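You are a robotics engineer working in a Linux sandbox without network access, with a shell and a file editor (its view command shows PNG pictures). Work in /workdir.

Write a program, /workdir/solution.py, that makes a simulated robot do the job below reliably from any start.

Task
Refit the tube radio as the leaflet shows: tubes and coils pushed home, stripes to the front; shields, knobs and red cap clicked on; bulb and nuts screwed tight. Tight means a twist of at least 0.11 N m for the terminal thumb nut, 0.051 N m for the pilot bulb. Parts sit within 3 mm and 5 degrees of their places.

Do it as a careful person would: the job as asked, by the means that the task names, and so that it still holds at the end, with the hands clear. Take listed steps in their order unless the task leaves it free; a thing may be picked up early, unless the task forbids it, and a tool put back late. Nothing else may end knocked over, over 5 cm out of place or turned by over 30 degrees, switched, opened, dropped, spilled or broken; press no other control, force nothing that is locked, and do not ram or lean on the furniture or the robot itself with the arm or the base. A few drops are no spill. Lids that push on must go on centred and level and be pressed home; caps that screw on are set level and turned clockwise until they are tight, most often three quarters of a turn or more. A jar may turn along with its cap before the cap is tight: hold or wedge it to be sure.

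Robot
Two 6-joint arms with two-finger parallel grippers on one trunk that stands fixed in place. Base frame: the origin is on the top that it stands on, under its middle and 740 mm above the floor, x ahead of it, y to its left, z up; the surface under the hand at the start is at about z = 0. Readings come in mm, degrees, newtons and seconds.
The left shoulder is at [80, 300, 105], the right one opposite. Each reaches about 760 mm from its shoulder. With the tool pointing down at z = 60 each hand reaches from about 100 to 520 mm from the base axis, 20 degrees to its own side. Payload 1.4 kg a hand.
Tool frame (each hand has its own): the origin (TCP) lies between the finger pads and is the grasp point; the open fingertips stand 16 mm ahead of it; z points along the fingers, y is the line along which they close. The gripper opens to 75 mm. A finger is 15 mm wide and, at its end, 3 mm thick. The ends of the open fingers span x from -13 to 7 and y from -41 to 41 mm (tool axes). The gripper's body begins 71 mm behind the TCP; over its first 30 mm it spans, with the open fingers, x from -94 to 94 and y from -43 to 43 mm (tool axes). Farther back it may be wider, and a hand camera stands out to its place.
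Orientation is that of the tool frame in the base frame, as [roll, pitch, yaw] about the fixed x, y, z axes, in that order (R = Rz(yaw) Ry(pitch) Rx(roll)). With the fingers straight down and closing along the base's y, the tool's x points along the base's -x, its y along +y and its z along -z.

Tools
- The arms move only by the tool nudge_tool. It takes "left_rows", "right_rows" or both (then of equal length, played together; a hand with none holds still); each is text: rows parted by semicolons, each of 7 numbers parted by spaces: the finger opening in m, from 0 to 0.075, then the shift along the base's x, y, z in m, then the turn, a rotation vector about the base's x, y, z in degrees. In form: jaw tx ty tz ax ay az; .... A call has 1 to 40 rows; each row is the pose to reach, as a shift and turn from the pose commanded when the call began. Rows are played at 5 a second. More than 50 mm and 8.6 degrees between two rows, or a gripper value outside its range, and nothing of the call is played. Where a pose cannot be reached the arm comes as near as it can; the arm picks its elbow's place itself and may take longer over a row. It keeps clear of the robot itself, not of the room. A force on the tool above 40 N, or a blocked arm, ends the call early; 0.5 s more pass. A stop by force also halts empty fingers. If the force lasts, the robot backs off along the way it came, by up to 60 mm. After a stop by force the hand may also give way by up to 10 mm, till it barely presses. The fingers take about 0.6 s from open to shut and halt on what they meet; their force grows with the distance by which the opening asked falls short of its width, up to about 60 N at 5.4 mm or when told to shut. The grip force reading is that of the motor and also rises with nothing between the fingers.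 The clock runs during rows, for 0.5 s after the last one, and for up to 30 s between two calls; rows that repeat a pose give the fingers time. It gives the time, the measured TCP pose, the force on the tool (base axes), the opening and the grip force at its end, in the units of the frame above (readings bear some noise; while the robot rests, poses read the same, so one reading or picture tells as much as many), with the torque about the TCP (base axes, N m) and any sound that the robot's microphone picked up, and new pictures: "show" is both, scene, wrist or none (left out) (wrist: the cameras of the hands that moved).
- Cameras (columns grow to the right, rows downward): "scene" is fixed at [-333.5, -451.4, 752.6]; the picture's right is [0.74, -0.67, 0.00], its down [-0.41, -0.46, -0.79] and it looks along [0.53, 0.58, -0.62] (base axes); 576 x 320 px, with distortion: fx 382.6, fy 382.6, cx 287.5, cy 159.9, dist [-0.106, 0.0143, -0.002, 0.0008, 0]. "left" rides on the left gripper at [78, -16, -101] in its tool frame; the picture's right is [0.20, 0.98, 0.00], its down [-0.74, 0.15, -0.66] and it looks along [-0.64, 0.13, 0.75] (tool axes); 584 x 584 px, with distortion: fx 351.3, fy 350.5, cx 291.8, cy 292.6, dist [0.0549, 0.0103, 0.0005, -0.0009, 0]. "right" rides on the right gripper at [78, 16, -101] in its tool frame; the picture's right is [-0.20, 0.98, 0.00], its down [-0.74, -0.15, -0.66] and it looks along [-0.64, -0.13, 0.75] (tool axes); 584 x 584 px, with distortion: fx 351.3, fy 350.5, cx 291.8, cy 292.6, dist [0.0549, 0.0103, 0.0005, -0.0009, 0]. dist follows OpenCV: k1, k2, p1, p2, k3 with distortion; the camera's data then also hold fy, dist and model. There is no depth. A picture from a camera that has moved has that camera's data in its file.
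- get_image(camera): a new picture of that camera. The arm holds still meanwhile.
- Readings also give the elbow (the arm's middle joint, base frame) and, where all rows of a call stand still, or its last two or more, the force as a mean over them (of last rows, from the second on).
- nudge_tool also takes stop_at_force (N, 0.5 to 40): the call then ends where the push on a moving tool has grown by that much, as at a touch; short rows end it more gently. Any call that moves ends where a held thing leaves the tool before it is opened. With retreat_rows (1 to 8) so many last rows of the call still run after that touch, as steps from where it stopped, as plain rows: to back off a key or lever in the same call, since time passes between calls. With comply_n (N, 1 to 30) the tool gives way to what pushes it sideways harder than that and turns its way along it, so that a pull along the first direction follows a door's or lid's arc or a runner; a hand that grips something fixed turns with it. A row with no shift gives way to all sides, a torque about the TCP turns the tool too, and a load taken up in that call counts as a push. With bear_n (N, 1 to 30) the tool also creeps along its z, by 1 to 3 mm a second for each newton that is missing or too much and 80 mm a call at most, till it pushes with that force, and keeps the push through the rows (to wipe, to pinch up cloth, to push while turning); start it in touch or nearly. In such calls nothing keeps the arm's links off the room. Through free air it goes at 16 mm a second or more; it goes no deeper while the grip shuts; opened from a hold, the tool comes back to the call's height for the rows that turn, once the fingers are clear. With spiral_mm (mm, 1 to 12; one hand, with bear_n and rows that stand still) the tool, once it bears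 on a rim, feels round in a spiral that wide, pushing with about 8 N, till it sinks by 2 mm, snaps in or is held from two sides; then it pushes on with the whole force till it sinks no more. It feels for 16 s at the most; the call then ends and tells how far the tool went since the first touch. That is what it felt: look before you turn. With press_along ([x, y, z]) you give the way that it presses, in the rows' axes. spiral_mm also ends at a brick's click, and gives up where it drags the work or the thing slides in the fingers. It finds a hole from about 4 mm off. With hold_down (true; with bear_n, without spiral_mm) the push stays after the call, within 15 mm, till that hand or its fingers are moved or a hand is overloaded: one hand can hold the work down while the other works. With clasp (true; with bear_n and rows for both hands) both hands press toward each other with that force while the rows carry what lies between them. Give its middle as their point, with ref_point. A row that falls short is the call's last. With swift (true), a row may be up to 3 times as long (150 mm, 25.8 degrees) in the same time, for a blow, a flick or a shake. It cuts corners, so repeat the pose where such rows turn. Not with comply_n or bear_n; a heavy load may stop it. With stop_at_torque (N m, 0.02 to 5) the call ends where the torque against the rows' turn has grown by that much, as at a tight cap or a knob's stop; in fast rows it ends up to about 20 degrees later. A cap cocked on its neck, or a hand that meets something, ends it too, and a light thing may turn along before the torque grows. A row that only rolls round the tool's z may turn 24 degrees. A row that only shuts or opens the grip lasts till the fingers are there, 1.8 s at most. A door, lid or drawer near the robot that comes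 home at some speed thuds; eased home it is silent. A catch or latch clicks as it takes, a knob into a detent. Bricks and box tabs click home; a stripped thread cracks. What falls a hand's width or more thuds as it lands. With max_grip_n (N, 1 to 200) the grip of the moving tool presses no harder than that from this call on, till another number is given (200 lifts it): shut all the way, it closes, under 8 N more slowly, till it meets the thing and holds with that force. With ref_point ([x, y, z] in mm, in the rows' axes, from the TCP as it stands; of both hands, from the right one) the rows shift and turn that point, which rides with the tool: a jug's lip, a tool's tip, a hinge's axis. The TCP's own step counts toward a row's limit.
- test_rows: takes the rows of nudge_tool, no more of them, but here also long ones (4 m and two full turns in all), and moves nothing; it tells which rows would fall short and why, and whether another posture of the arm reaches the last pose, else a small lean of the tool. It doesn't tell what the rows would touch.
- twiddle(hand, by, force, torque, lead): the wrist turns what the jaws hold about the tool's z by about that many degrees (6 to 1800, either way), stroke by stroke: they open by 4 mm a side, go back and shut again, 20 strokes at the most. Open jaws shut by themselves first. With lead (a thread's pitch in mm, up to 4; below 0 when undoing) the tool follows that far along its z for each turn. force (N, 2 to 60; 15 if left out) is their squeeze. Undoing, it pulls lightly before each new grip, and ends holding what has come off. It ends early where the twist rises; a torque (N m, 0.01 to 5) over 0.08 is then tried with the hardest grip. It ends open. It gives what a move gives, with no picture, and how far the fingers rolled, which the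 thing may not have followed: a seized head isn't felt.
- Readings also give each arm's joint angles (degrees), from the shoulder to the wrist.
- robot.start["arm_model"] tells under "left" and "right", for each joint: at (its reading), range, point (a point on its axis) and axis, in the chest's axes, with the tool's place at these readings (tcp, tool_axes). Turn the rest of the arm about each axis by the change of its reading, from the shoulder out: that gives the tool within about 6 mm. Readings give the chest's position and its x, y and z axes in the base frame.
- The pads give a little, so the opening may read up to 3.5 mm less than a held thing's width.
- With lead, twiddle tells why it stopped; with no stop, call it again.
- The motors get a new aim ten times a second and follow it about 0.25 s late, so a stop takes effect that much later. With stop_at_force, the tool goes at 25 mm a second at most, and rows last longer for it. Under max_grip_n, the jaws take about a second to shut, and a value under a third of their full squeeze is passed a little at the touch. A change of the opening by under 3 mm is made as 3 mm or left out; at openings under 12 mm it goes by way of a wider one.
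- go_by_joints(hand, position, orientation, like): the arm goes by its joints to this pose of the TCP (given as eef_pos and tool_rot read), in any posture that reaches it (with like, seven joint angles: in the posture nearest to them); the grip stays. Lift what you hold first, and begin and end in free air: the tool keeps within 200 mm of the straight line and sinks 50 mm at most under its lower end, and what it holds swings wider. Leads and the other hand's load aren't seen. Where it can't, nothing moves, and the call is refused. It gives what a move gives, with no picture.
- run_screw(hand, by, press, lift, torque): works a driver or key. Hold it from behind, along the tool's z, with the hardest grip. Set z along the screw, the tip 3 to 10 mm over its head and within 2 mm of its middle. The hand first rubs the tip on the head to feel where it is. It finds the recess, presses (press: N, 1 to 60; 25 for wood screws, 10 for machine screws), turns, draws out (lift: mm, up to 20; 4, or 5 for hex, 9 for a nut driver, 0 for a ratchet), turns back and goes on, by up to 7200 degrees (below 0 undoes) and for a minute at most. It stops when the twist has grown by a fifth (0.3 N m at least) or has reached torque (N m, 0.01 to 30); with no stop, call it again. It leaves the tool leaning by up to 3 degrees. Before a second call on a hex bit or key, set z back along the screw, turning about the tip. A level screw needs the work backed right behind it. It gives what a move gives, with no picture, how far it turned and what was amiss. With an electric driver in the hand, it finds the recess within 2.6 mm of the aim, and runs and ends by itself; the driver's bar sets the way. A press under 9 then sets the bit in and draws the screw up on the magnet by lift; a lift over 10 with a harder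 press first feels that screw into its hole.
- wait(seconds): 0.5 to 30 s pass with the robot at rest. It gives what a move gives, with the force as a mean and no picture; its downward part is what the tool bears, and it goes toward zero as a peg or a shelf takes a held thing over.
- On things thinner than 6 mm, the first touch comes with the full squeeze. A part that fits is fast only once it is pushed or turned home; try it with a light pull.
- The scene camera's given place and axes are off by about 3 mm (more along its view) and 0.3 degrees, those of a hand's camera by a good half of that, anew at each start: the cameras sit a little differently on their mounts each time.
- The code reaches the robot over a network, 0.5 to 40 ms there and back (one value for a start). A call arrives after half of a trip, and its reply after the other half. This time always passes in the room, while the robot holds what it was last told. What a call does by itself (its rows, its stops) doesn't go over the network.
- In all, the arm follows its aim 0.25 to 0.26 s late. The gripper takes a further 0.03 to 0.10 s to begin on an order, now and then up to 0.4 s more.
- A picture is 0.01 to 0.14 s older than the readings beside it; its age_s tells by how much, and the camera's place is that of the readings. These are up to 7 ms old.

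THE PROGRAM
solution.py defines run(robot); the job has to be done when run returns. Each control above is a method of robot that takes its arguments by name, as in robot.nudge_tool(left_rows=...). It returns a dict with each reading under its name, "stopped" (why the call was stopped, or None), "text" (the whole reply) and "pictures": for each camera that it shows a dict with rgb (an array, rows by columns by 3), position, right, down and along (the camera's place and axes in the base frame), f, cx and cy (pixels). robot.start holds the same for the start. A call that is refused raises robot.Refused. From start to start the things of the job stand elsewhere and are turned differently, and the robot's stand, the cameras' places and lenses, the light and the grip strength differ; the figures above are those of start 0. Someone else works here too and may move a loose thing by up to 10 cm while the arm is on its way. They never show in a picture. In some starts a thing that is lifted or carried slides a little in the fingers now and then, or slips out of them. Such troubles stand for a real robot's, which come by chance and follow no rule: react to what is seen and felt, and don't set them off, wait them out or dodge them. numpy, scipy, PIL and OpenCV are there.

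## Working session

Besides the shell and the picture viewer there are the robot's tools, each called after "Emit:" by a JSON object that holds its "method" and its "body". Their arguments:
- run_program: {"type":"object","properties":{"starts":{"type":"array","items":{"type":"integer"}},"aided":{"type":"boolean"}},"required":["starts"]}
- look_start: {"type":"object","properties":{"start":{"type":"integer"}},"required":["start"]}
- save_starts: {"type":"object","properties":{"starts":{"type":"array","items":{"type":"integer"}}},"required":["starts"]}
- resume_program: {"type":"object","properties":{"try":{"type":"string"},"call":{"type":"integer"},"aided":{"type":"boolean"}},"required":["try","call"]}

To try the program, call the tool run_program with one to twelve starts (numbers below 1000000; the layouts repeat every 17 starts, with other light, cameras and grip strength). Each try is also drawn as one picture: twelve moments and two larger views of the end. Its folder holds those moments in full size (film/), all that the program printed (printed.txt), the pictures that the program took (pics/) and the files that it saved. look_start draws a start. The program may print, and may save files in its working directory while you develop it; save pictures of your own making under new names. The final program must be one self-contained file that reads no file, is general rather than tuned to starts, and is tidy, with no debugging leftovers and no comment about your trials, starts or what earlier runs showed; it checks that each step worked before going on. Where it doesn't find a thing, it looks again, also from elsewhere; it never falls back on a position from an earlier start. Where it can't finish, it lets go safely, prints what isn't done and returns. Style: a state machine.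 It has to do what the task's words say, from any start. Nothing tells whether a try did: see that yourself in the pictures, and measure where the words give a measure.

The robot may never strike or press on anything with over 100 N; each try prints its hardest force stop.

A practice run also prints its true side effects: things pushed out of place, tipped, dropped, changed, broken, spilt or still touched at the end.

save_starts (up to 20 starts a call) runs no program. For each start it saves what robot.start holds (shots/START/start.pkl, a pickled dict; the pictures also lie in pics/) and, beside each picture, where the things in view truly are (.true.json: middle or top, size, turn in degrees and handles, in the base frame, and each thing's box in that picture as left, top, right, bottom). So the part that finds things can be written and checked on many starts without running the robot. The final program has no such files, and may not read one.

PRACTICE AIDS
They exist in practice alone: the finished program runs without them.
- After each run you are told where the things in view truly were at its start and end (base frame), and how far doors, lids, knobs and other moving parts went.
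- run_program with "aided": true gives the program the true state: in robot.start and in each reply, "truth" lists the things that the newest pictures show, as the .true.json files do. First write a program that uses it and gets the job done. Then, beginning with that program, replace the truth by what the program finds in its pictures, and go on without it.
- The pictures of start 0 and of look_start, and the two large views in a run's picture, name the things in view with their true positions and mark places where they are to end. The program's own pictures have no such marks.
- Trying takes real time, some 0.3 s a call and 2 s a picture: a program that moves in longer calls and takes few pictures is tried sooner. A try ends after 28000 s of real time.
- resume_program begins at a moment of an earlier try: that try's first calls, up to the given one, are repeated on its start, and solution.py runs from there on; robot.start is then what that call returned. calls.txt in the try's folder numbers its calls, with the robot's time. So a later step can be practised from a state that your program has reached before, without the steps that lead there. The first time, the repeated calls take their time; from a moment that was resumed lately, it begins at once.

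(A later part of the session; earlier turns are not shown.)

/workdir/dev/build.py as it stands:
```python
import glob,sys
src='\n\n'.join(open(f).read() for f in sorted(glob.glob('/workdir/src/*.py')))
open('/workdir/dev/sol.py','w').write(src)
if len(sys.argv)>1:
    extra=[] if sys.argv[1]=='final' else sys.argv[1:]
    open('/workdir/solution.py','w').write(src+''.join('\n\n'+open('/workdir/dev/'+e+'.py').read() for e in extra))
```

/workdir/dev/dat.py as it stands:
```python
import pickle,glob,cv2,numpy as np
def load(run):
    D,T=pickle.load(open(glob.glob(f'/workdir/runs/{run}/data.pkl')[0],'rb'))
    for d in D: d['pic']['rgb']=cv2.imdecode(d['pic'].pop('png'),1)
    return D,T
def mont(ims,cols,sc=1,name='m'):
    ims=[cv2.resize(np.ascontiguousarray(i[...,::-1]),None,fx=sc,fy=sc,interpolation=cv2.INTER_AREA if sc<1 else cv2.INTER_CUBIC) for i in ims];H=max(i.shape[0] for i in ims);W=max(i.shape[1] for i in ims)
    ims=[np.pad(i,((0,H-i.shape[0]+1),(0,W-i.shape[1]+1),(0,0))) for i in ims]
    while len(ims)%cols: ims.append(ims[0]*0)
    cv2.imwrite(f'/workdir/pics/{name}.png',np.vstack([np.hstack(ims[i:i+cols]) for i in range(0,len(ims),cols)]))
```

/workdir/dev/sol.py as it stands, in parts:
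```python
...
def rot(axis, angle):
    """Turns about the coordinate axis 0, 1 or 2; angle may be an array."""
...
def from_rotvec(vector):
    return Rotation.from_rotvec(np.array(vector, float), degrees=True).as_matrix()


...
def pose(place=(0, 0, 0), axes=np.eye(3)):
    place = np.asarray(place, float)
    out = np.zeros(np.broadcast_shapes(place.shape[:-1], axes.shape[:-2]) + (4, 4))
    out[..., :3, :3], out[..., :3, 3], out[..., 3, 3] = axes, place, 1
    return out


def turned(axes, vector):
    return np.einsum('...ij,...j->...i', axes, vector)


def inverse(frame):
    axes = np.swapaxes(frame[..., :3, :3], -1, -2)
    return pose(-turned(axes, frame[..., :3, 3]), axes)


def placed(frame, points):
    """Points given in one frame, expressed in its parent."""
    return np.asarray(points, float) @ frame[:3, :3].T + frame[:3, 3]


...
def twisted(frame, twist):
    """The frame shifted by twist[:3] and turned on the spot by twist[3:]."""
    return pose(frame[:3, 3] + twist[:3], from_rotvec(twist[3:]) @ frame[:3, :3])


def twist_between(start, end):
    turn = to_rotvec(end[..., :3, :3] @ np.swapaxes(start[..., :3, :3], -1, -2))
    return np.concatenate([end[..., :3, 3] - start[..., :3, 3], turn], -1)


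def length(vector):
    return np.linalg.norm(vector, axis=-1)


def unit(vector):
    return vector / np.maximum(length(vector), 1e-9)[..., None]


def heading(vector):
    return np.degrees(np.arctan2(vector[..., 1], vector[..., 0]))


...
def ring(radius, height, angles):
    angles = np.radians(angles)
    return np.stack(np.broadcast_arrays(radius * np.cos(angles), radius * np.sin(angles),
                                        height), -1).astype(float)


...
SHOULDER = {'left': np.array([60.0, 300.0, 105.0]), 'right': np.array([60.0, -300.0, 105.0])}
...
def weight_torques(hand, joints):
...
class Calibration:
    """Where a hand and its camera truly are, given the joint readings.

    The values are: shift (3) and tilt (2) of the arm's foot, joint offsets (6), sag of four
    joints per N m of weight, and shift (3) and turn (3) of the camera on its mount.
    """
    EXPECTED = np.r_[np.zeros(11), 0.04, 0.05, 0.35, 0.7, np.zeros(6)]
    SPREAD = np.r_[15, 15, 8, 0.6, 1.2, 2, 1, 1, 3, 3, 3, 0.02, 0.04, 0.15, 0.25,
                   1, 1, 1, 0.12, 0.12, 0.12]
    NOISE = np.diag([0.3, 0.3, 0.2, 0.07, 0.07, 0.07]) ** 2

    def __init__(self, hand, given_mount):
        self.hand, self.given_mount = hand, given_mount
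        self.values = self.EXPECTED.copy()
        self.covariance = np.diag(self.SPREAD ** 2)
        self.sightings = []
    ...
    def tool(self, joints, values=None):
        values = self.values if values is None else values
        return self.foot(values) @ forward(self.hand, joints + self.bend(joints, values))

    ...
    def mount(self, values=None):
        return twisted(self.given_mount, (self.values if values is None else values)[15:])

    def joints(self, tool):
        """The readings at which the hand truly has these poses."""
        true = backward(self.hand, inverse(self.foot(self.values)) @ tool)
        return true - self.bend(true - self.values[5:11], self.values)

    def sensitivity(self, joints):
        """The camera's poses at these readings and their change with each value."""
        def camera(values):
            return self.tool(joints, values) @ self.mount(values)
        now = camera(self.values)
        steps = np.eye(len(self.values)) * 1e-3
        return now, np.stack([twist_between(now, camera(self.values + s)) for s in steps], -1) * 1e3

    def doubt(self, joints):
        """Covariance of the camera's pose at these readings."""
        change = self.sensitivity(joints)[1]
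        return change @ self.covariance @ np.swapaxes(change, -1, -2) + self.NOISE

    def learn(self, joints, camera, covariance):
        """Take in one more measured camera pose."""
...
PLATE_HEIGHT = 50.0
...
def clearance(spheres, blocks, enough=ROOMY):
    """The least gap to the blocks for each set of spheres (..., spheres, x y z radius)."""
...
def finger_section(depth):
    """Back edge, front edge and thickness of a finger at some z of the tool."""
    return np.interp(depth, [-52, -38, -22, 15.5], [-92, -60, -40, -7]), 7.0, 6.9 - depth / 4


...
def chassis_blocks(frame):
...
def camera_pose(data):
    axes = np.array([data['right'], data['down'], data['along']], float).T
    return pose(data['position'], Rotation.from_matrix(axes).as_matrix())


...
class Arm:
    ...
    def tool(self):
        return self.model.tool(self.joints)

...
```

View /workdir/pics/m.png

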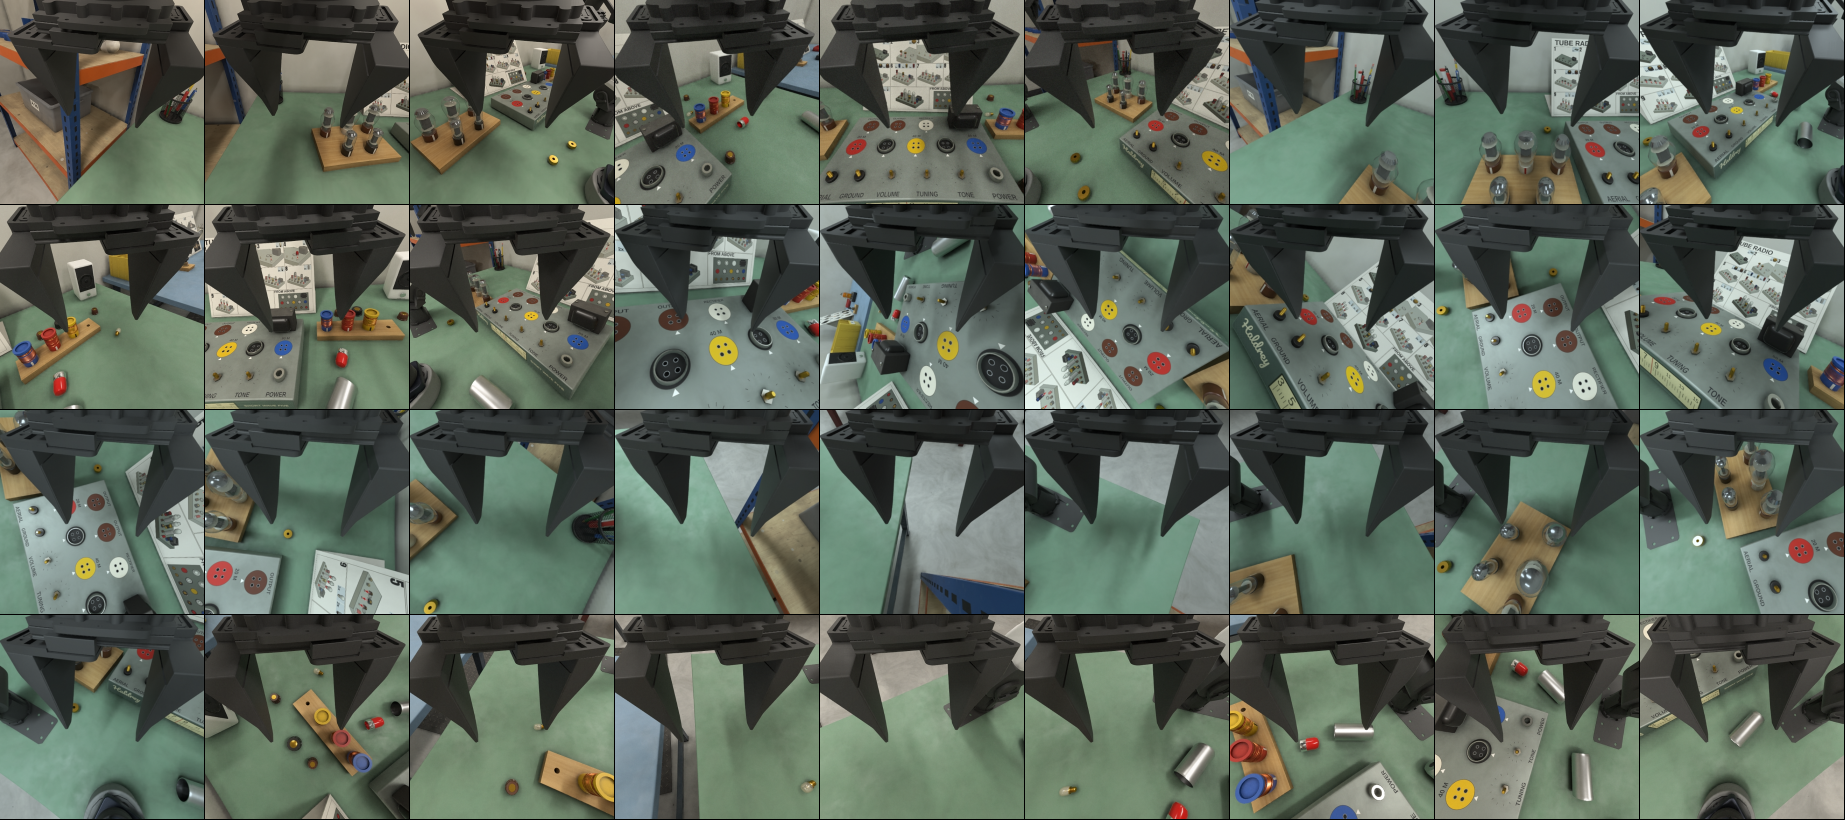

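```bash
cd /workdir/src; cat > 40_vision.py <<'E'
# ---------------------------------------------------------------------------------- pictures

TABLE_GREEN = np.array([100.0, 135.0, 110.0])
# Ranges of hue, saturation and brightness once the table has its usual green. They may overlap.
COLOURS = {'table': ((105, 168), (0.14, 0.5), (25, 230)),
           'red': ((-18, 14), (0.5, 1), (50, 999)),
           'yellow': ((38, 60), (0.55, 1), (60, 999)),
           'blue': ((205, 240), (0.35, 1), (35, 999)),
           'brown': ((-15, 32), (0.2, 0.8), (15, 150)),
           'white': ((-60, 300), (0, 0.2), (140, 999)),
           'dark': ((-60, 300), (0, 0.4), (0, 75)),
           'grey': ((-60, 300), (0, 0.16), (45, 200)),
           'brass': ((28, 75), (0.4, 1), (25, 999)),
           'wood': ((22, 46), (0.3, 0.72), (50, 999)),
           'wound': ((5, 45), (0.35, 1), (30, 999)),
           'metal': ((-60, 300), (0, 0.17), (45, 999)),
           'milky': ((-60, 150), (0, 0.2), (80, 999)),
           'glass': ((-60, 300), (0, 0.22), (25, 999))}
BIT = {name: 1 << i for i, name in enumerate([*COLOURS, 'any'])}


def camera_pose(data):
    axes = np.array([data['right'], data['down'], data['along']], float).T
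    return pose(data['position'], Rotation.from_matrix(axes).as_matrix())


def white_balance(pictures):
    """Gains that give the table its usual green in one camera's pictures."""
    pixels = np.concatenate([rgb[::4, ::4].reshape(-1, 3) for rgb in pictures]).astype(float)
    red, green, blue = pixels.T
    table = (green ** 2 > 1.3 * red * blue) & (green > np.maximum(red, blue)) & (green > 50)
    return TABLE_GREEN / np.median(pixels[table], 0) if table.sum() > 200 else np.ones(3)


class View:
    """A picture of a hand camera, with the colour classes of all that the hand leaves free."""

    def __init__(self, data, model, joints, width, gains):
        self.model, self.joints, self.width = model, joints, width
        self.focus, self.centre = np.array([data['f'], data['fy']]), np.array([data['cx'], data['cy']])
        self.distortion, self.rgb = data['dist'], data['rgb']
        self.place()
        self.classify(gains)

    def place(self):
        self.camera = self.model.tool(self.joints) @ self.model.mount()
        self.eye = self.camera[:3, 3]

    def classify(self, gains):
        smooth = cv2.GaussianBlur(self.rgb.astype(np.float32), (0, 0), 0.7) * np.float32(gains)
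        hsv = cv2.cvtColor(smooth, cv2.COLOR_RGB2HSV)
        hsv[..., 0] = (hsv[..., 0] + 60) % 360 - 60
        self.classes = np.full(hsv.shape[:2], BIT['any'], np.uint16)
        for name, ranges in COLOURS.items():
            self.classes[cv2.inRange(hsv, *np.array(ranges, float).T.copy()) > 0] |= BIT[name]
        hulls = [list(itertools.product((-95, 10), (-70, 70), (-90, -58)))]
        for side in (-1, 1):
            hulls.append([(x, side * (self.width / 2 + y), depth) for depth in (16, -22, -38, -52, -68)
                          for x in finger_section(depth)[:2] for y in (0, finger_section(depth)[2])])
        for hull in hulls:
            seen = placed(inverse(self.model.mount()), hull)
            corners = cv2.convexHull(np.int32(seen[:, :2] / seen[:, 2:] * self.focus + self.centre))
            cv2.fillConvexPoly(self.classes, corners, 0)
            cv2.polylines(self.classes, [corners], True, 0, 5)

    def project(self, points):
        seen = (points - self.eye) @ self.camera[:3, :3]
        flat = np.clip(seen[..., :2] / np.maximum(seen[..., 2:], 1e-3), -2, 2)
        square = np.sum(flat ** 2, -1, keepdims=True)
        k1, k2, p1, p2 = self.distortion[:4]
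        scale = 1 + square * (k1 + k2 * square) + 2 * flat @ [[p2], [p1]]
        return (flat * scale + square * (p2, p1)) * self.focus + self.centre

    def classes_at(self, pixels):
        """Zero where a pixel is outside the picture or shows the hand."""
        column, row = np.moveaxis(np.rint(pixels).astype(int), -1, 0)
        rows, columns = self.classes.shape
        inside = (row >= 0) & (row < rows) & (column >= 0) & (column < columns)
        return self.classes[row * inside, column * inside] * inside

    def edges(self, frame, contour, reach):
        """Seek the edge across each contour point, up to reach pixels away.

        Gives how each point moves with a twist of the frame, how far off its edge is, and how
        sure that edge is.
        """
        points, tangents, outward, inner, outer = contour
        points = placed(frame, points)
        pixels = self.project(points)
        slope = np.stack([self.project(points + step) - pixels for step in np.eye(3) / 100], -1) * 100
        normal = unit(turned(slope @ frame[:3, :3], tangents))[:, ::-1] * (1, -1)
        normal *= np.sign(np.sum(normal * turned(slope @ frame[:3, :3], outward), -1))[:, None]
        offsets = np.arange(-reach - 2.5, reach + 2.6, 0.5)
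        across = np.float32(pixels[:, None] + offsets[:, None] * normal[:, None])
        colours = cv2.remap(self.rgb, across, None, cv2.INTER_CUBIC).astype(float)
        classes = self.classes_at(across)
        step = length(colours[:, 7:-3] + colours[:, 6:-4] - colours[:, 4:-6] - colours[:, 3:-7])
        before, after = classes[:, :-10], classes[:, 10:]
        fits = (before & inner[:, None] > 0) * 0.7 + 0.3
        fits *= ((after & outer[:, None] > 0) & (after & inner[:, None] == 0)) * 0.5 + 0.5
        peaks = (step >= np.roll(step, 1, 1)) & (step >= np.roll(step, -1, 1))
        peaks[:, [0, -1]] = False
        sure = peaks * fits * step / (step + 30) * (before > 0) * (after > 0)
        best = np.argmax(sure * (1 - 0.3 * np.abs(offsets[5:-5]) / reach), 1)
        low, top, high = (step[np.arange(len(best)), (best + i) % step.shape[1]] for i in (-1, 0, 1))
        miss = offsets[best + 5] + 0.25 * (high - low) / np.maximum(2 * top - high - low, 1e-3)
        shift = np.einsum('ni,nij->nj', normal, slope)
        change = np.c_[shift, np.radians(np.cross(points - frame[:3, 3], shift))]
        seen = (classes[:, len(offsets) // 2 - 5] > 0) & (classes[:, len(offsets) // 2 + 5] > 0)
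        return change[seen], miss[seen], sure[np.arange(len(best)), best][seen]


def in_sight(points, eyes, blocks):
    """Whether no block stands between points and eyes."""
    shares = np.linspace(0.14, 0.9, 24)[:, None] ** 2
    rays = points[..., None, :] + (eyes - points)[..., None, :] * shares
    return clearance(np.insert(rays, 3, 0, -1), blocks, 0.1) > 0


@dataclass
class Match:
    frame: np.ndarray
    covariance: np.ndarray
    found: float  # contour points that have their edge
    share: float  # ... as a share of those in view


def match_edges(views, contour_of, frame, spread, reaches, noise=1.0, start=None):
    """Move a frame till its contour lies on the edges of the pictures.

    The columns of spread are the twists by which the frame may be off, one deviation each.
    """
    state = np.zeros(spread.shape[1])
    if start is not None:
        state = np.linalg.lstsq(spread, twist_between(frame, start), rcond=None)[0]
    for reach in reaches:
        now = twisted(frame, spread @ state)
        contours = [(view, contour_of(now, view)) for view in views]
        edges = [view.edges(now, contour, reach) for view, contour in contours if len(contour[0])]
        if not edges:
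            return Match(frame, spread @ spread.T, 0, 0)
        change, miss, sure = (np.concatenate(column) for column in zip(*edges))
        change, step = change @ spread, np.zeros_like(state)
        for scale in np.geomspace(reach, max(0.9, reach / 4), 5):
            weight = sure / (1 + ((miss - change @ step) / scale) ** 2) ** 2 / noise ** 2
            normal = change.T * weight @ change + np.eye(len(state))
            step = np.linalg.solve(normal, change.T @ (weight * miss) - state)
        state = state + step
    found = np.sum(np.minimum(1, 2.5 * sure) * (np.abs(miss - change @ step) < 1.2))
    return Match(twisted(frame, spread @ state), spread @ np.linalg.solve(normal, spread.T),
                 found, found / max(len(miss), 1))


def agreement(view, points, colours):
    """For each point: 1 if it shows one of its colours, -1 if another, 0 if it is not seen."""
    classes = view.classes_at(view.project(points))
    return (classes & colours > 0) * 2.0 - (classes > 0)


def search(score, frame, spread, rounds=4, count=600):
    """The best of many random frames round the given one, closing in round by round."""
    random = np.random.default_rng(0)
    best = np.zeros(spread.shape[1])
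    for scale in 1.3 * 0.55 ** np.arange(rounds):
        states = best + scale * random.normal(size=(count, len(best))) * (np.arange(count) > 0)[:, None]
        twists = states @ spread.T
        frames = pose(frame[:3, 3] + twists[:, :3], from_rotvec(twists[:, 3:]) @ frame[:3, :3])
        scores = score(frames) - 0.002 * np.sum(states ** 2, 1)
        best = states[np.argmax(scores)]
    return twisted(frame, spread @ best)
E
cat > 42_plate.py <<'E'
# ------------------------------------------------------------------ the print on the chassis

DISCS = (('red', -4, 140), ('dark', -4, 70), ('yellow', -4, 0), ('dark', -4, -70),
         ('blue', -4, -140), ('brown', 64, 130), ('brown', 64, 55), ('white', 64, -25))


def circle(radius, height, inner, outer, count, centre=(0, 0)):
    """A contour: points, tangents, outward directions, and the colours inside and outside."""
    angles = np.arange(count) * 360 / count
    return (ring(radius, height, angles) + (*centre, 0), ring(1, 0, angles + 90), ring(1, 0, angles),
            np.full(count, BIT[inner]), np.full(count, BIT[outer]))


def stroke(start, end, outward, inner, outer, count):
    along = np.subtract(end, start)
    return (start + np.outer((np.arange(count) + 1) / (count + 1), along), np.tile(along, (count, 1)),
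            np.tile(outward, (count, 1)), np.full(count, BIT[inner]), np.full(count, BIT[outer]))


def joined(contours):
    return tuple(np.concatenate(column) for column in zip(*contours))


def only(contour, keep):
    return tuple(column[keep] for column in contour)


@lru_cache(None)
def plate_contour():
    contours = []
    for colour, x, y in DISCS:
        if colour != 'dark':
            contours.append(circle(21.3, 0, colour, 'grey', 60, (x, y)))
        arrow = np.array([(x - 22.2, y, 0), (x - 28.2, y + 3.5, 0), (x - 28.2, y - 3.5, 0)])
        contours += [stroke(a, b, a + b - 2 * arrow.mean(0), 'white', 'grey', 3)
                     for a, b in zip(arrow, np.roll(arrow, 1, 0))]
    return joined(contours)


def plate_score(views, frames):
    """How well the coloured discs are where these frames of the chassis would have them."""
    spots = np.concatenate([ring(13, 0, np.arange(0, 360, 90)) + (x, y, 0) for _, x, y in DISCS])
    colours = np.repeat([BIT[colour] for colour, _, _ in DISCS], 4)
    points = spots @ np.swapaxes(frames[:, :3, :3], 1, 2) + frames[:, None, :3, 3]
    return sum(np.maximum(agreement(view, points, colours), -0.3).mean(1) for view in views)


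def find_chassis(views):
    x, y, yaw = np.mgrid[180:520:12, -500:500:12, -24:25:8].reshape(3, -1)
    frames = pose(np.c_[x, y, np.full(len(x), PLATE_HEIGHT)], rot(2, yaw))
    scores = np.max([plate_score([view], frames) for view in views], 0) - np.abs(yaw) / 100
    return frames[np.argmax(scores)] if scores.max() > 0.25 else None


def learn_from_plate(view, chassis, blocks):
    """Improve an arm's calibration by one picture of the plate; False if too little shows."""
    spread = np.linalg.cholesky(view.model.doubt(view.joints))
    plate = inverse(view.camera) @ chassis
    contour = plate_contour()
    points, tangents, outward, *colours = only(
        contour, in_sight(placed(chassis, contour[0]), view.eye, blocks))
    contour = (placed(plate, points), tangents @ plate[:3, :3].T, outward @ plate[:3, :3].T, *colours)
    start, reaches = None, (5, 3, 2)
    if length(length(spread) * [1, 1, 1, 4, 4, 4]) > 2.5:
        start = search(lambda frames: plate_score([view], frames @ plate), view.camera, spread, 5, 1500)
        reaches = (20, 12, 8) + reaches
    match = match_edges([view], lambda *_: contour, view.camera, spread * 3, reaches, start=start)
    if match.found < 60 or match.share < 0.6:
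        return False
    view.model.learn(view.joints, view.camera @ inverse(match.frame) @ view.camera, match.covariance)
    view.place()
    return True
E
sed -i 's/SPREAD = np.r_\[15, 15, 8, 0.6, 1.2, 2,/SPREAD = np.r_[25, 25, 8, 0.6, 1.2, 3,/' 20_kinematics.py
cd ../dev; python3 build.py; cat > t1.py <<'E'
import sol,time,sys
from sol import *
from dat import *
np.set_printoptions(precision=2,suppress=True,linewidth=190)
def prep(run,verbose=False):
    D,T=load(run);M={};G={}
    for h in SHOULDER:
        d=[x for x in D if x['hand']==h];M[h]=Calibration(h,d[0]['mount']);G[h]=white_balance([x['pic']['rgb'] for x in d[:3]])
    V=[View(d['pic'],M[d['hand']],d['joints'],d['width'],G[d['hand']]) for d in D]
    for v,d in zip(V,D): v.tag=d['tag'];v.truth=d['truth']
    t=time.time();C=find_chassis(V[:6]);tc=[x['centre'] for x in T if x['name']=='radio chassis']
    if verbose: print(run,G,C[:3,3],heading(C[:3,0]),tc,round(time.time()-t,1))
    if not tc: return
    C=pose((tc[0][0]+2,tc[0][1],50));B=chassis_blocks(C)[1:];o=[]
    me=sol.match_edges
    def spy(*a,**k): m=me(*a,**k);o.append(f'{m.found:.0f}/{m.share:.2f}');return m
    sol.match_edges=spy
    for v in V:
        if v.tag=='plate': learn_from_plate(v,C,B)
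    sol.match_edges=me
    for v in V: v.place();v.classify(G[v.model.hand]);v.gains=G[v.model.hand]
    if verbose:
        print(' '.join(o))
        for h,m in M.items():
            r=np.array([twist_between(m.tool(j)@m.mount(),c) for j,c,w in m.sightings]);print(h,len(r),np.sqrt((r**2).mean(0)),m.values)
    return V,T,C
if __name__=='__main__':
    for s in (0,2,5,13,3,6,8,11,15): prep(f'013_start{s}',True)
E
time python3 t1.py
```

```text
013_start0 {'left': array([0.75, 0.86, 0.86]), 'right': array([0.93, 1.05, 1.05])} [312. 256.  50.] 0.0 [[325.0, 260.0, 53.0]] 0.3
301/0.99 293/0.92 285/0.92 79/0.22 53/0.20 61/0.19 124/0.33 71/0.21 47/0.22 41/0.19 48/0.21 93/0.26 338/0.99 398/0.98 81/0.21 76/0.20 75/0.28 64/0.23 92/0.26 78/0.22 82/0.23 52/0.18 57/0.17 71/0.18
left 3 [1.18 0.88 1.38 0.2  0.05 0.25] [-6.31  0.99 -3.92 -0.27 -0.85 -0.84  0.29 -0.83 -0.98  2.04  3.69  0.01  0.06  0.33  0.72  1.12  1.15 -1.5  -0.04 -0.09 -0.05]
right 2 [0.21 0.04 0.1  0.   0.04 0.  ] [-9.22 -0.12  1.76 -0.1  -0.78  0.2   0.28 -0.22 -2.11 -0.46  1.87  0.04  0.05  0.35  0.74 -0.99  0.22 -0.43 -0.   -0.03 -0.01]
013_start2 {'left': array([0.86, 0.94, 0.92]), 'right': array([0.88, 0.95, 0.93])} [312. 136.  50.] 0.0 [[325.0, 160.0, 53.0]] 0.3
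205/0.98 110/0.51 287/0.98 70/0.20 266/1.00 67/0.23 92/0.25 78/0.20 45/0.16 20/0.09 87/0.22 50/0.17 402/1.00 323/0.97 259/1.00 84/0.24 85/0.24 221/0.62 74/0.21 62/0.21 60/0.18 73/0.18 70/0.19 393/0.99
left 3 [0.58 0.31 0.43 0.06 0.23 0.12] [ 5.76 -6.51 -0.95 -0.06 -1.93 -0.58  0.75  0.5   0.95  3.55 -2.03  0.03  0.06  0.45  0.65  0.13  1.29 -1.1  -0.13 -0.06 -0.04]
right 5 [1.   1.28 0.68 0.04 0.08 0.17] [-2.44  1.9  -2.12  0.29 -0.97  0.25  0.52 -0.05 -0.81 -1.01  0.83  0.04  0.06  0.35  0.9  -1.72 -0.09 -0.22  0.11 -0.14 -0.01]
013_start5 {'left': array([0.89, 1.03, 1.08]), 'right': array([0.94, 1.04, 1.04])} [324. 256.  50.] 0.0 [[325.0, 260.0, 53.0]] 0.3
311/0.98 310/1.00 362/0.99 428/0.99 267/1.00 324/0.96 318/0.96 79/0.21 206/0.96 65/0.27 153/0.79 235/0.99 331/1.00 384/0.99 362/0.93 230/0.60 123/0.45 116/0.33 132/0.47 104/0.31 170/0.53 130/0.44 380/0.88 225/0.66
left 10 [0.43 0.97 0.89 0.21 0.19 0.11] [ 4.02 -1.01 -3.01 -0.13 -1.22  0.19  0.64 -0.5   1.13  0.17  1.11  0.02  0.08  0.4   0.93  0.04  0.34 -1.03 -0.05 -0.1  -0.01]
right 5 [1.4  0.45 0.71 0.13 0.54 0.21] [ 4.77 -1.16 -0.88 -0.16 -0.69  0.26  0.33 -0.43  0.77 -0.46  2.03  0.03  0.06  0.47  0.78 -1.34  0.98 -0.76  0.15 -0.01 -0.04]
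013_start13 {'left': array([1.03, 1.04, 0.99]), 'right': array([0.93, 1.05, 1.07])} [324. -44.  50.] 0.0 [[325.0, -40.0, 53.0]] 0.3
297/0.98 248/0.98 326/0.99 325/0.99 347/0.99 149/0.44 418/1.00 70/0.40 225/0.61 170/0.48 245/1.00 248/0.99 317/0.99 333/0.96 348/0.98 44/0.19 64/0.18 328/0.84 81/0.19 55/0.17 47/0.15 317/0.86 144/0.43 51/0.17
left 9 [0.79 1.24 0.54 0.24 0.19 0.11] [ 3.89 -0.62 -0.9   0.13 -0.67 -0.17  0.08  0.04  0.67  0.44 -0.88  0.04  0.04  0.49  0.88 -0.46 -0.13  1.73 -0.02 -0.05  0.01]
right 5 [1.11 0.71 1.82 0.24 0.52 0.22] [19.5  -2.54 -7.43  0.02 -1.15 -0.67  0.33 -0.38  4.98  2.05  0.25  0.03  0.05  0.43  1.04 -0.53 -1.03  0.03 -0.14 -0.06  0.03]
013_start3 {'left': array([1.01, 1.13, 1.16]), 'right': array([0.88, 0.96, 0.94])} [324. -44.  50.] 0.0 [] 0.3
013_start6 {'left': array([0.97, 1.11, 1.13]), 'right': array([1.02, 1.11, 1.11])} [ 336. -248.   50.] 0.0 [] 0.3
013_start8 {'left': array([1.  , 1.05, 1.  ]), 'right': array([0.97, 1.02, 0.97])} [336. 172.  50.] 0.0 [] 0.3
013_start11 {'left': array([1.  , 1.05, 1.02]), 'right': array([0.99, 1.1 , 1.09])} [ 324. -248.   50.] 0.0 [] 0.3
013_start15 {'left': array([0.98, 1.09, 1.08]), 'right': array([0.92, 1.05, 1.06])} [312. 196.  50.] 0.0 [] 0.3
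real	0m14.780s
user	0m14.626s
sys	0m0.512s
```

```bash
cd /workdir/dev; cat > t2.py <<'E'
from t1 import *
O={}
for s in (0,2,5,13):
    D,T=load(f'013_start{s}');tc=[x['centre'] for x in T if x['name']=='radio chassis'][0];C=pose((tc[0]+2,tc[1],50));B=chassis_blocks(C)[1:]
    for h in SHOULDER:
        d=[x for x in D if x['hand']==h];G=white_balance([x['pic']['rgb'] for x in d[:3]]);o=O[s,h]=[]
        for i,x in enumerate(d):
            m=Calibration(h,x['mount']);m.covariance[:2,:2]/=8;v=View(x['pic'],m,x['joints'],x['width'],G)
            if learn_from_plate(v,C,B):
                j,c,w=m.sightings[0];cov=np.linalg.inv(w.T@w)-m.NOISE
                if np.sqrt(np.trace(cov[:3,:3]))<2.5:o.append((j,c,cov,x['mount'],d[i-1]['joints']))
pickle.dump(O,open('O.pkl','wb'))
E
python3 t2.py; cat > t3.py <<'E'
from t1 import *
O=pickle.load(open('O.pkl','rb'))
for (s,h),o in O.items():
    m=Calibration(h,o[0][3])
    for j,c,cov,_,_ in o: m.learn(j,c,cov)
    r=np.array([twist_between(m.tool(j)@m.mount(),c) for j,c,w in m.sightings]);print(s,h,len(r),np.sqrt((r**2).mean(0)))
    if (s,h) in ((0,'left'),(13,'right')):
        for (j,c,cov,_,p),e in zip(o,r): print(j.round(),np.sign(j-p).astype(int),m.joints(c@inverse(m.mount()))-j,np.sqrt(np.trace(cov[:3,:3])).round(2))
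E
python3 t3.py | tr -s ' '
```

```text
0 left 15 [0.55 0.73 0.61 0.16 0.12 0.11]
[ 30. -22. 9. -7. 0. 0.] [ 1 -1 -1 1 1 -1] [-0.27 0.13 -0.18 0.12 0.24 0.29] 1.91
[-14. -22. 9. -7. -0. -0.] [-1 -1 1 1 -1 -1] [-0.19 0.06 -0.04 0.01 0.19 0.31] 1.18
[ 9. 9. 5. -15. -0. 16.] [ 1 1 -1 -1 -1 1] [ 0.23 -0.05 0.04 0.05 -0.22 -0.3 ] 0.71
[-68. -4. 37. -12. 52. -22.] [-1 -1 1 1 1 -1] [-0.08 -0.06 0.16 -0.24 0.08 0.03] 1.21
[ 8. -27. 28. -19. -17. -106.] [ 1 -1 -1 -1 -1 -1] [ 0.11 0.05 -0.1 0.13 0. -0.08] 1.11
[-41. -35. 38. -31. 22. 90.] [-1 -1 1 -1 1 1] [-0.03 0.22 -0.05 -0.1 0.09 0.04] 1.13
[ 32. -3. 33. -17. -53. 14.] [ 1 1 -1 1 -1 -1] [-0.18 -0.24 -0.07 0.04 0.2 0.36] 1.28
[ 39. -36. 39. -26. -28. 77.] [ 1 -1 1 -1 1 1] [ 0.13 0.2 -0.01 -0.03 -0.24 -0.22] 1.45
[-46. 2. 4. -6. 26. 81.] [-1 1 -1 1 1 1] [-0.04 0.23 0.02 0.09 0.13 0.18] 0.88
[-20. -2. 9. -5. 26. 101.] [ 1 -1 1 1 1 1] [-0.09 -0.05 -0.05 0.14 -0. 0.01] 0.8
[ 18. 11. 11. -12. -22. 62.] [ 1 1 1 -1 -1 -1] [ 0.27 -0.14 0.16 -0.14 -0.3 -0.44] 1.2
[-51. -34. 39. -30. 26. -62.] [-1 -1 1 -1 1 -1] [-0.35 0.17 -0.12 0.2 0.32 0.44] 1.49
[-65. 3. 17. -7. 40. -53.] [-1 1 -1 1 1 1] [ 0.1 0.51 -0.33 0.18 0.02 0.1 ] 2.13
[ 18. -11. 13. -10. -14. -84.] [ 1 -1 -1 -1 -1 -1] [ 0.03 0.07 0.12 -0.07 -0.15 -0.11] 1.07
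[ 37. -8. 21. -7. -26. 67.] [-1 1 1 1 -1 -1] [ 0.05 0.11 -0.04 -0.08 0.05 -0. ] 1.62
0 right 12 [0.6 0.44 0.53 0.1 0.06 0.07]
2 left 15 [1.49 1.15 0.49 0.27 0.34 0.14]
2 right 12 [0.54 0.45 0.64 0.12 0.06 0.1 ]
5 left 15 [0.7 0.93 0.53 0.2 0.11 0.12]
5 right 12 [0.39 0.62 0.81 0.14 0.1 0.1 ]
13 left 14 [1.15 1.23 0.59 0.26 0.31 0.08]
13 right 15 [0.52 1.29 0.79 0.29 0.14 0.13]
[ 15. -22. 9. -7. -0. -1.] [ 1 -1 1 -1 -1 -1] [-0.22 0.19 -0.07 -0. 0.13 0.19] 1.79
[ 60. -22. 9. -7. -0. -0.] [ 1 1 -1 1 1 1] [-0.32 -0.08 0.07 -0.02 0.42 0.31] 1.84
[ 42. 33. -28. -16. 14. -10.] [-1 1 -1 -1 1 -1] [ 0.18 0.23 -0.45 0.48 -0.39 -0.3 ] 0.65
[ 79. -6. 34. -57. -42. 61.] [ 1 -1 1 -1 -1 1] [ 0.04 0.26 -0.28 0.42 -0.11 -0.15] 0.82
[ 29. -24. 55. -82. 29. -76.] [-1 -1 1 -1 1 -1] [-0.08 -0.25 0.13 -0.1 -0.11 -0.31] 0.93
[ 45. 20. -10. -11. -12. -109.] [ 1 1 -1 1 -1 -1] [-0.11 -0.14 0.12 -0.06 0.1 0.26] 0.86
[ 83. 27. 1. -8. -53. 7.] [ 1 1 1 1 -1 1] [-0.06 -0.03 0. -0.03 -0.01 0.21] 0.93
[14. 6. -0. -8. 26. 77.] [-1 -1 -1 1 1 1] [ 0.08 -0.06 0.3 -0.35 0.08 -0.08] 0.9
[ 39. -32. 37. -39. -3. 68.] [ 1 -1 1 -1 -1 -1] [-0.09 0.04 0.08 -0.16 0.24 0. ] 0.84
[ 68. -19. 42. -64. -25. 93.] [ 1 1 1 -1 -1 1] [ 0.13 0.07 -0.05 0.11 -0.09 -0.13] 0.83
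[ 64. 28. -12. -8. -22. 86.] [-1 1 -1 1 1 -1] [ 0.13 -0.24 0.48 -0.48 -0.32 -0.07] 0.82
[14. 9. -3. -7. 26. 41.] [-1 -1 1 1 1 -1] [-0.23 0.05 0.21 -0.28 0.07 0.17] 0.97
[ 22. 28. -17. -11. 41. -37.] [ 1 1 -1 -1 1 -1] [ 0.14 0.22 -0.57 0.28 -0.24 -0.38] 1.06
[ 59. -31. 46. -56. -22. -102.] [ 1 -1 1 -1 -1 -1] [-0.06 -0.24 0.1 -0.01 0.22 0.14] 0.87
[ 23. 17. -14. -15. 30. -84.] [-1 1 -1 1 1 1] [ 0.64 0.4 -1.36 0.89 -0.85 -0.79] 2.13
```

```bash
cd /workdir/dev; sed -i "s/if v.tag=='plate': learn_from_plate/if v.tag=='plate': v.place();learn_from_plate/; s/(0,2,5,13,3,6,8,11,15)/(0,2,5,13)/" t1.py; python3 t1.py | tr -s ' '; cat > t4.py <<'E'
from t1 import *
from scipy.optimize import least_squares
rows=[];rhs=[];c=plate_contour();grp=[];k=0
for col,x,y in DISCS:
    if col!='dark': grp+=[k]*60;k+=1
    grp+=[6]*9
grp=np.array(grp);N=np.zeros((28,28));b=np.zeros(28);ss=[]
for s in (0,2,5,13):
    V,T,C=prep(f'013_start{s}');B=chassis_blocks(C)[1:]
    for v in V:
        if v.tag!='plate': continue
        keep=in_sight(placed(C,c[0]),v.eye,B);m=match_edges([v],lambda*_:only(c,keep),C,np.diag([3,3,3,1,1,1.]),(5,3,2,2));A=[];r=[]
        for g in range(7):
            cc=only(c,keep&(grp==g))
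            if not len(cc[0]): continue
            ch,mi,su=v.edges(m.frame,cc,2);ok=(su>.3)&(abs(mi)<1.5);a=np.zeros((len(mi),34));a[:,:6]=ch;a[:,6+4*g:9+4*g]=ch[:,:3];a[:,9+4*g]=length(ch[:,:2]);A.append(a[ok]);r.append(mi[ok])
        A=np.concatenate(A);r=np.concatenate(r);Q=np.linalg.qr(A[:,:6])[0];E=A[:,6:]-Q@(Q.T@A[:,6:]);N+=E.T@E;b+=E.T@r;ss.append(r.std())
x=np.linalg.solve(N+np.eye(28)*3,b);print(x.reshape(7,4),np.mean(ss))
E
python3 t4.py
```

```text
013_start0 {'left': array([0.75, 0.86, 0.86]), 'right': array([0.93, 1.05, 1.05])} [312. 256. 50.] 0.0 [[325.0, 260.0, 53.0]] 0.3
301/0.99 295/0.93 309/1.00 326/0.93 274/1.00 306/0.97 370/1.00 317/0.96 219/0.95 216/1.00 210/0.90 330/1.00 338/0.99 397/0.98 378/0.97 376/0.99 275/1.00 293/1.00 351/0.99 319/0.98 380/0.99 314/0.97 314/0.97 386/0.98
left 12 [0.43 0.53 0.48 0.12 0.09 0.08] [-7.08 -1.28 -3.05 -0.13 -0.92 -0.42 0.4 -0.85 -1.08 2.07 3.47 0.02 0.05 0.39 0.78 0.96 0.28 -0.89 -0.1 -0.06 -0.02]
right 12 [0.53 0.35 0.43 0.07 0.05 0.06] [-10.07 -0.65 3.13 -0.13 -0.84 0.13 0.55 -0.05 -2.47 -0.33 1.96 0.03 0.05 0.32 0.66 -0.73 -0.5 -0.39 -0.03 -0.01 0.01]
013_start2 {'left': array([0.86, 0.94, 0.92]), 'right': array([0.88, 0.95, 0.93])} [312. 136. 50.] 0.0 [[325.0, 160.0, 53.0]] 0.3
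205/0.98 243/1.00 286/0.98 374/0.99 267/1.00 324/1.00 363/1.00 396/1.00 288/0.99 217/0.98 386/1.00 283/0.99 402/1.00 323/0.97 259/1.00 336/0.99 343/0.99 348/0.98 334/0.97 297/1.00 330/0.99 389/0.99 353/1.00 394/0.99
left 12 [0.74 0.61 0.52 0.15 0.15 0.13] [ 6.35 -5.52 -2.93 -0.12 -1.61 -0.8 0.84 -0.02 1.15 3.46 -2. 0.04 0.06 0.52 0.73 1.71 1.8 -2.05 -0.18 -0.26 -0.06]
right 12 [0.47 0.4 0.48 0.09 0.05 0.09] [-2.06 1.32 0.02 -0.03 -1.04 0.27 0.29 0.4 -1.16 -0.96 0.81 0.04 0.04 0.3 0.71 -1.72 -0.66 0.53 0. -0.09 0.01]
013_start5 {'left': array([0.89, 1.03, 1.08]), 'right': array([0.94, 1.04, 1.04])} [324. 256. 50.] 0.0 [[325.0, 260.0, 53.0]] 0.3
311/0.98 310/1.00 363/0.99 428/0.99 268/1.00 326/0.97 326/0.99 368/0.98 214/0.99 259/0.99 198/1.00 234/0.99 331/1.00 384/0.99 371/0.96 384/0.99 259/0.98 351/0.99 283/0.99 337/0.99 322/0.99 287/0.98 414/0.96 336/0.97
left 12 [0.53 0.66 0.3 0.16 0.1 0.1 ] [ 3.86 -1.04 -3.08 -0.04 -1.24 0.21 0.75 -0.67 1.31 0.17 1.26 0.01 0.07 0.41 1.04 -0.22 0.06 -0.85 -0.14 0. -0. ]
right 12 [0.28 0.44 0.57 0.09 0.07 0.09] [ 3.72 -0.18 -0.31 -0.29 -0.68 0.13 0.1 -0.08 0.72 -0.5 2.29 0.04 0.04 0.4 0.88 -1.15 0.84 -0.81 0.11 -0.06 -0.03]
013_start13 {'left': array([1.03, 1.04, 0.99]), 'right': array([0.93, 1.05, 1.07])} [324. -44. 50.] 0.0 [[325.0, -40.0, 53.0]] 0.3
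297/0.98 249/0.99 327/1.00 328/1.00 348/1.00 343/0.99 418/1.00 168/0.97 374/0.99 353/1.00 246/0.99 248/0.99 317/0.99 337/0.98 349/0.99 238/0.99 321/0.99 387/1.00 405/0.99 320/0.98 321/0.98 359/0.99 355/0.99 292/1.00
left 12 [0.42 0.91 0.44 0.18 0.09 0.08] [ 4.61 -0.48 -2.28 0.13 -0.83 -0.25 -0.07 0.02 0.76 0.42 -0.9 0.05 0.06 0.42 0.88 -0.56 0.01 1.79 0.03 -0.07 0. ]
right 12 [0.45 0.57 0.52 0.19 0.09 0.15] [20.03 -2.81 -7.05 0.19 -1.04 -0.57 0.42 -0.36 5.1 2.05 0.22 0.03 0.05 0.33 0.99 -0.82 -1.39 -0.12 -0.16 -0.05 0.04]
[[-0.05 -0.01  0.    0.13]
 [ 0.08 -0.03 -0.11 -0.21]
 [-0.04  0.03 -0.04  0.18]
 [-0.05 -0.05  0.07  0.07]
 [-0.03 -0.03  0.04  0.14]
 [-0.05  0.05  0.06 -0.35]
 [ 0.14  0.04 -0.01  0.01]] 0.35087576721649777
```

```bash
cd /workdir/dev; cat > t3.py <<'E'
from t1 import *
O=pickle.load(open('O.pkl','rb'));S=[]
for (s,h),o in O.items():
    m=Calibration(h,o[0][3])
    for j,c,cov,_,_ in o: m.learn(j,c,cov)
    J=np.array([x[0] for x in o]);P=np.array([x[4] for x in o]);now,ch=m.sensitivity(J);W=np.array([np.linalg.inv(np.linalg.cholesky(x[2]*.3+np.diag([.07,.07,.07,.03,.03,.03])**2)) for x in o])
    S.append((m,J,P,weight_torques(h,J),W@ch,turned(W,twist_between(now,np.array([x[1] for x in o])))))
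def chi(fs):
    t=0;n=0;X=[]
    for m,J,P,Tq,A,r in S:
        E=[(A[:,:,5+j]*f(J,P,Tq)[:,j,None]).ravel() for j,f in fs];A=np.c_[(A.reshape(-1,21),*E)];sp=np.r_[m.SPREAD,np.ones(len(fs))];d=np.r_[m.EXPECTED-m.values,np.zeros(len(fs))]
        A=np.r_[A,np.diag(1/sp)];b=np.r_[r.ravel(),d/sp];x=np.linalg.lstsq(A,b,rcond=None)[0];t+=((A@x-b)**2).sum();n+=r.size;X.append(x[21:])
    return t,n,np.array(X)
F={'dir':lambda J,P,T:np.clip(J-P,-1,1),'load':lambda J,P,T:np.tanh(T/.03),'sag':lambda J,P,T:T,'scale':lambda J,P,T:J/100,'sin':lambda J,P,T:np.sin(np.radians(J)),'cos':lambda J,P,T:np.cos(np.radians(J))}
cur=[];print(chi(cur)[:2])
for it in range(7):
    R=sorted((chi(cur+[(j,f)])[0],j,k) for k,f in F.items() for j in range(6));cur.append((R[0][1],F[R[0][2]]));print([(round(a),b,c) for a,b,c in R[:4]])
print(chi(cur)[2].T)
E
python3 t3.py
```

```text
(np.float64(3309.70974265958), 660)
[(3050, 4, 'load'), (3086, 3, 'load'), (3140, 4, 'sin'), (3153, 0, 'sin')]
[(2811, 3, 'load'), (2927, 2, 'sin'), (2932, 2, 'scale'), (2959, 2, 'dir')]
[(2736, 0, 'sin'), (2738, 2, 'scale'), (2738, 4, 'sin'), (2741, 2, 'sin')]
[(2654, 2, 'scale'), (2657, 2, 'sin'), (2668, 4, 'sin'), (2675, 4, 'scale')]
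[(2579, 4, 'sin'), (2585, 4, 'scale'), (2602, 0, 'dir'), (2614, 3, 'sin')]
[(2501, 0, 'dir'), (2522, 4, 'sag'), (2536, 3, 'sin'), (2537, 5, 'sin')]
[(2440, 4, 'dir'), (2441, 4, 'sag'), (2454, 4, 'cos'), (2455, 0, 'cos')]
[[ 0.07  0.31  0.03 -0.05  0.15  0.    0.07  0.1 ]
 [ 0.08 -0.26  0.17 -0.11  0.08  0.07  0.16 -0.13]
 [ 0.02 -0.03  0.11  0.12  0.04  0.09  0.08  0.28]
 [-0.27 -0.08  0.18 -0.15 -0.3   0.19 -0.04 -0.34]
 [ 0.    0.33  0.01 -0.79 -0.35 -0.35  0.08 -0.1 ]
 [-0.05  0.08 -0.01 -0.05  0.   -0.02  0.   -0.01]
 [-0.01  0.23 -0.05 -0.02  0.05 -0.04  0.   -0.07]]
```

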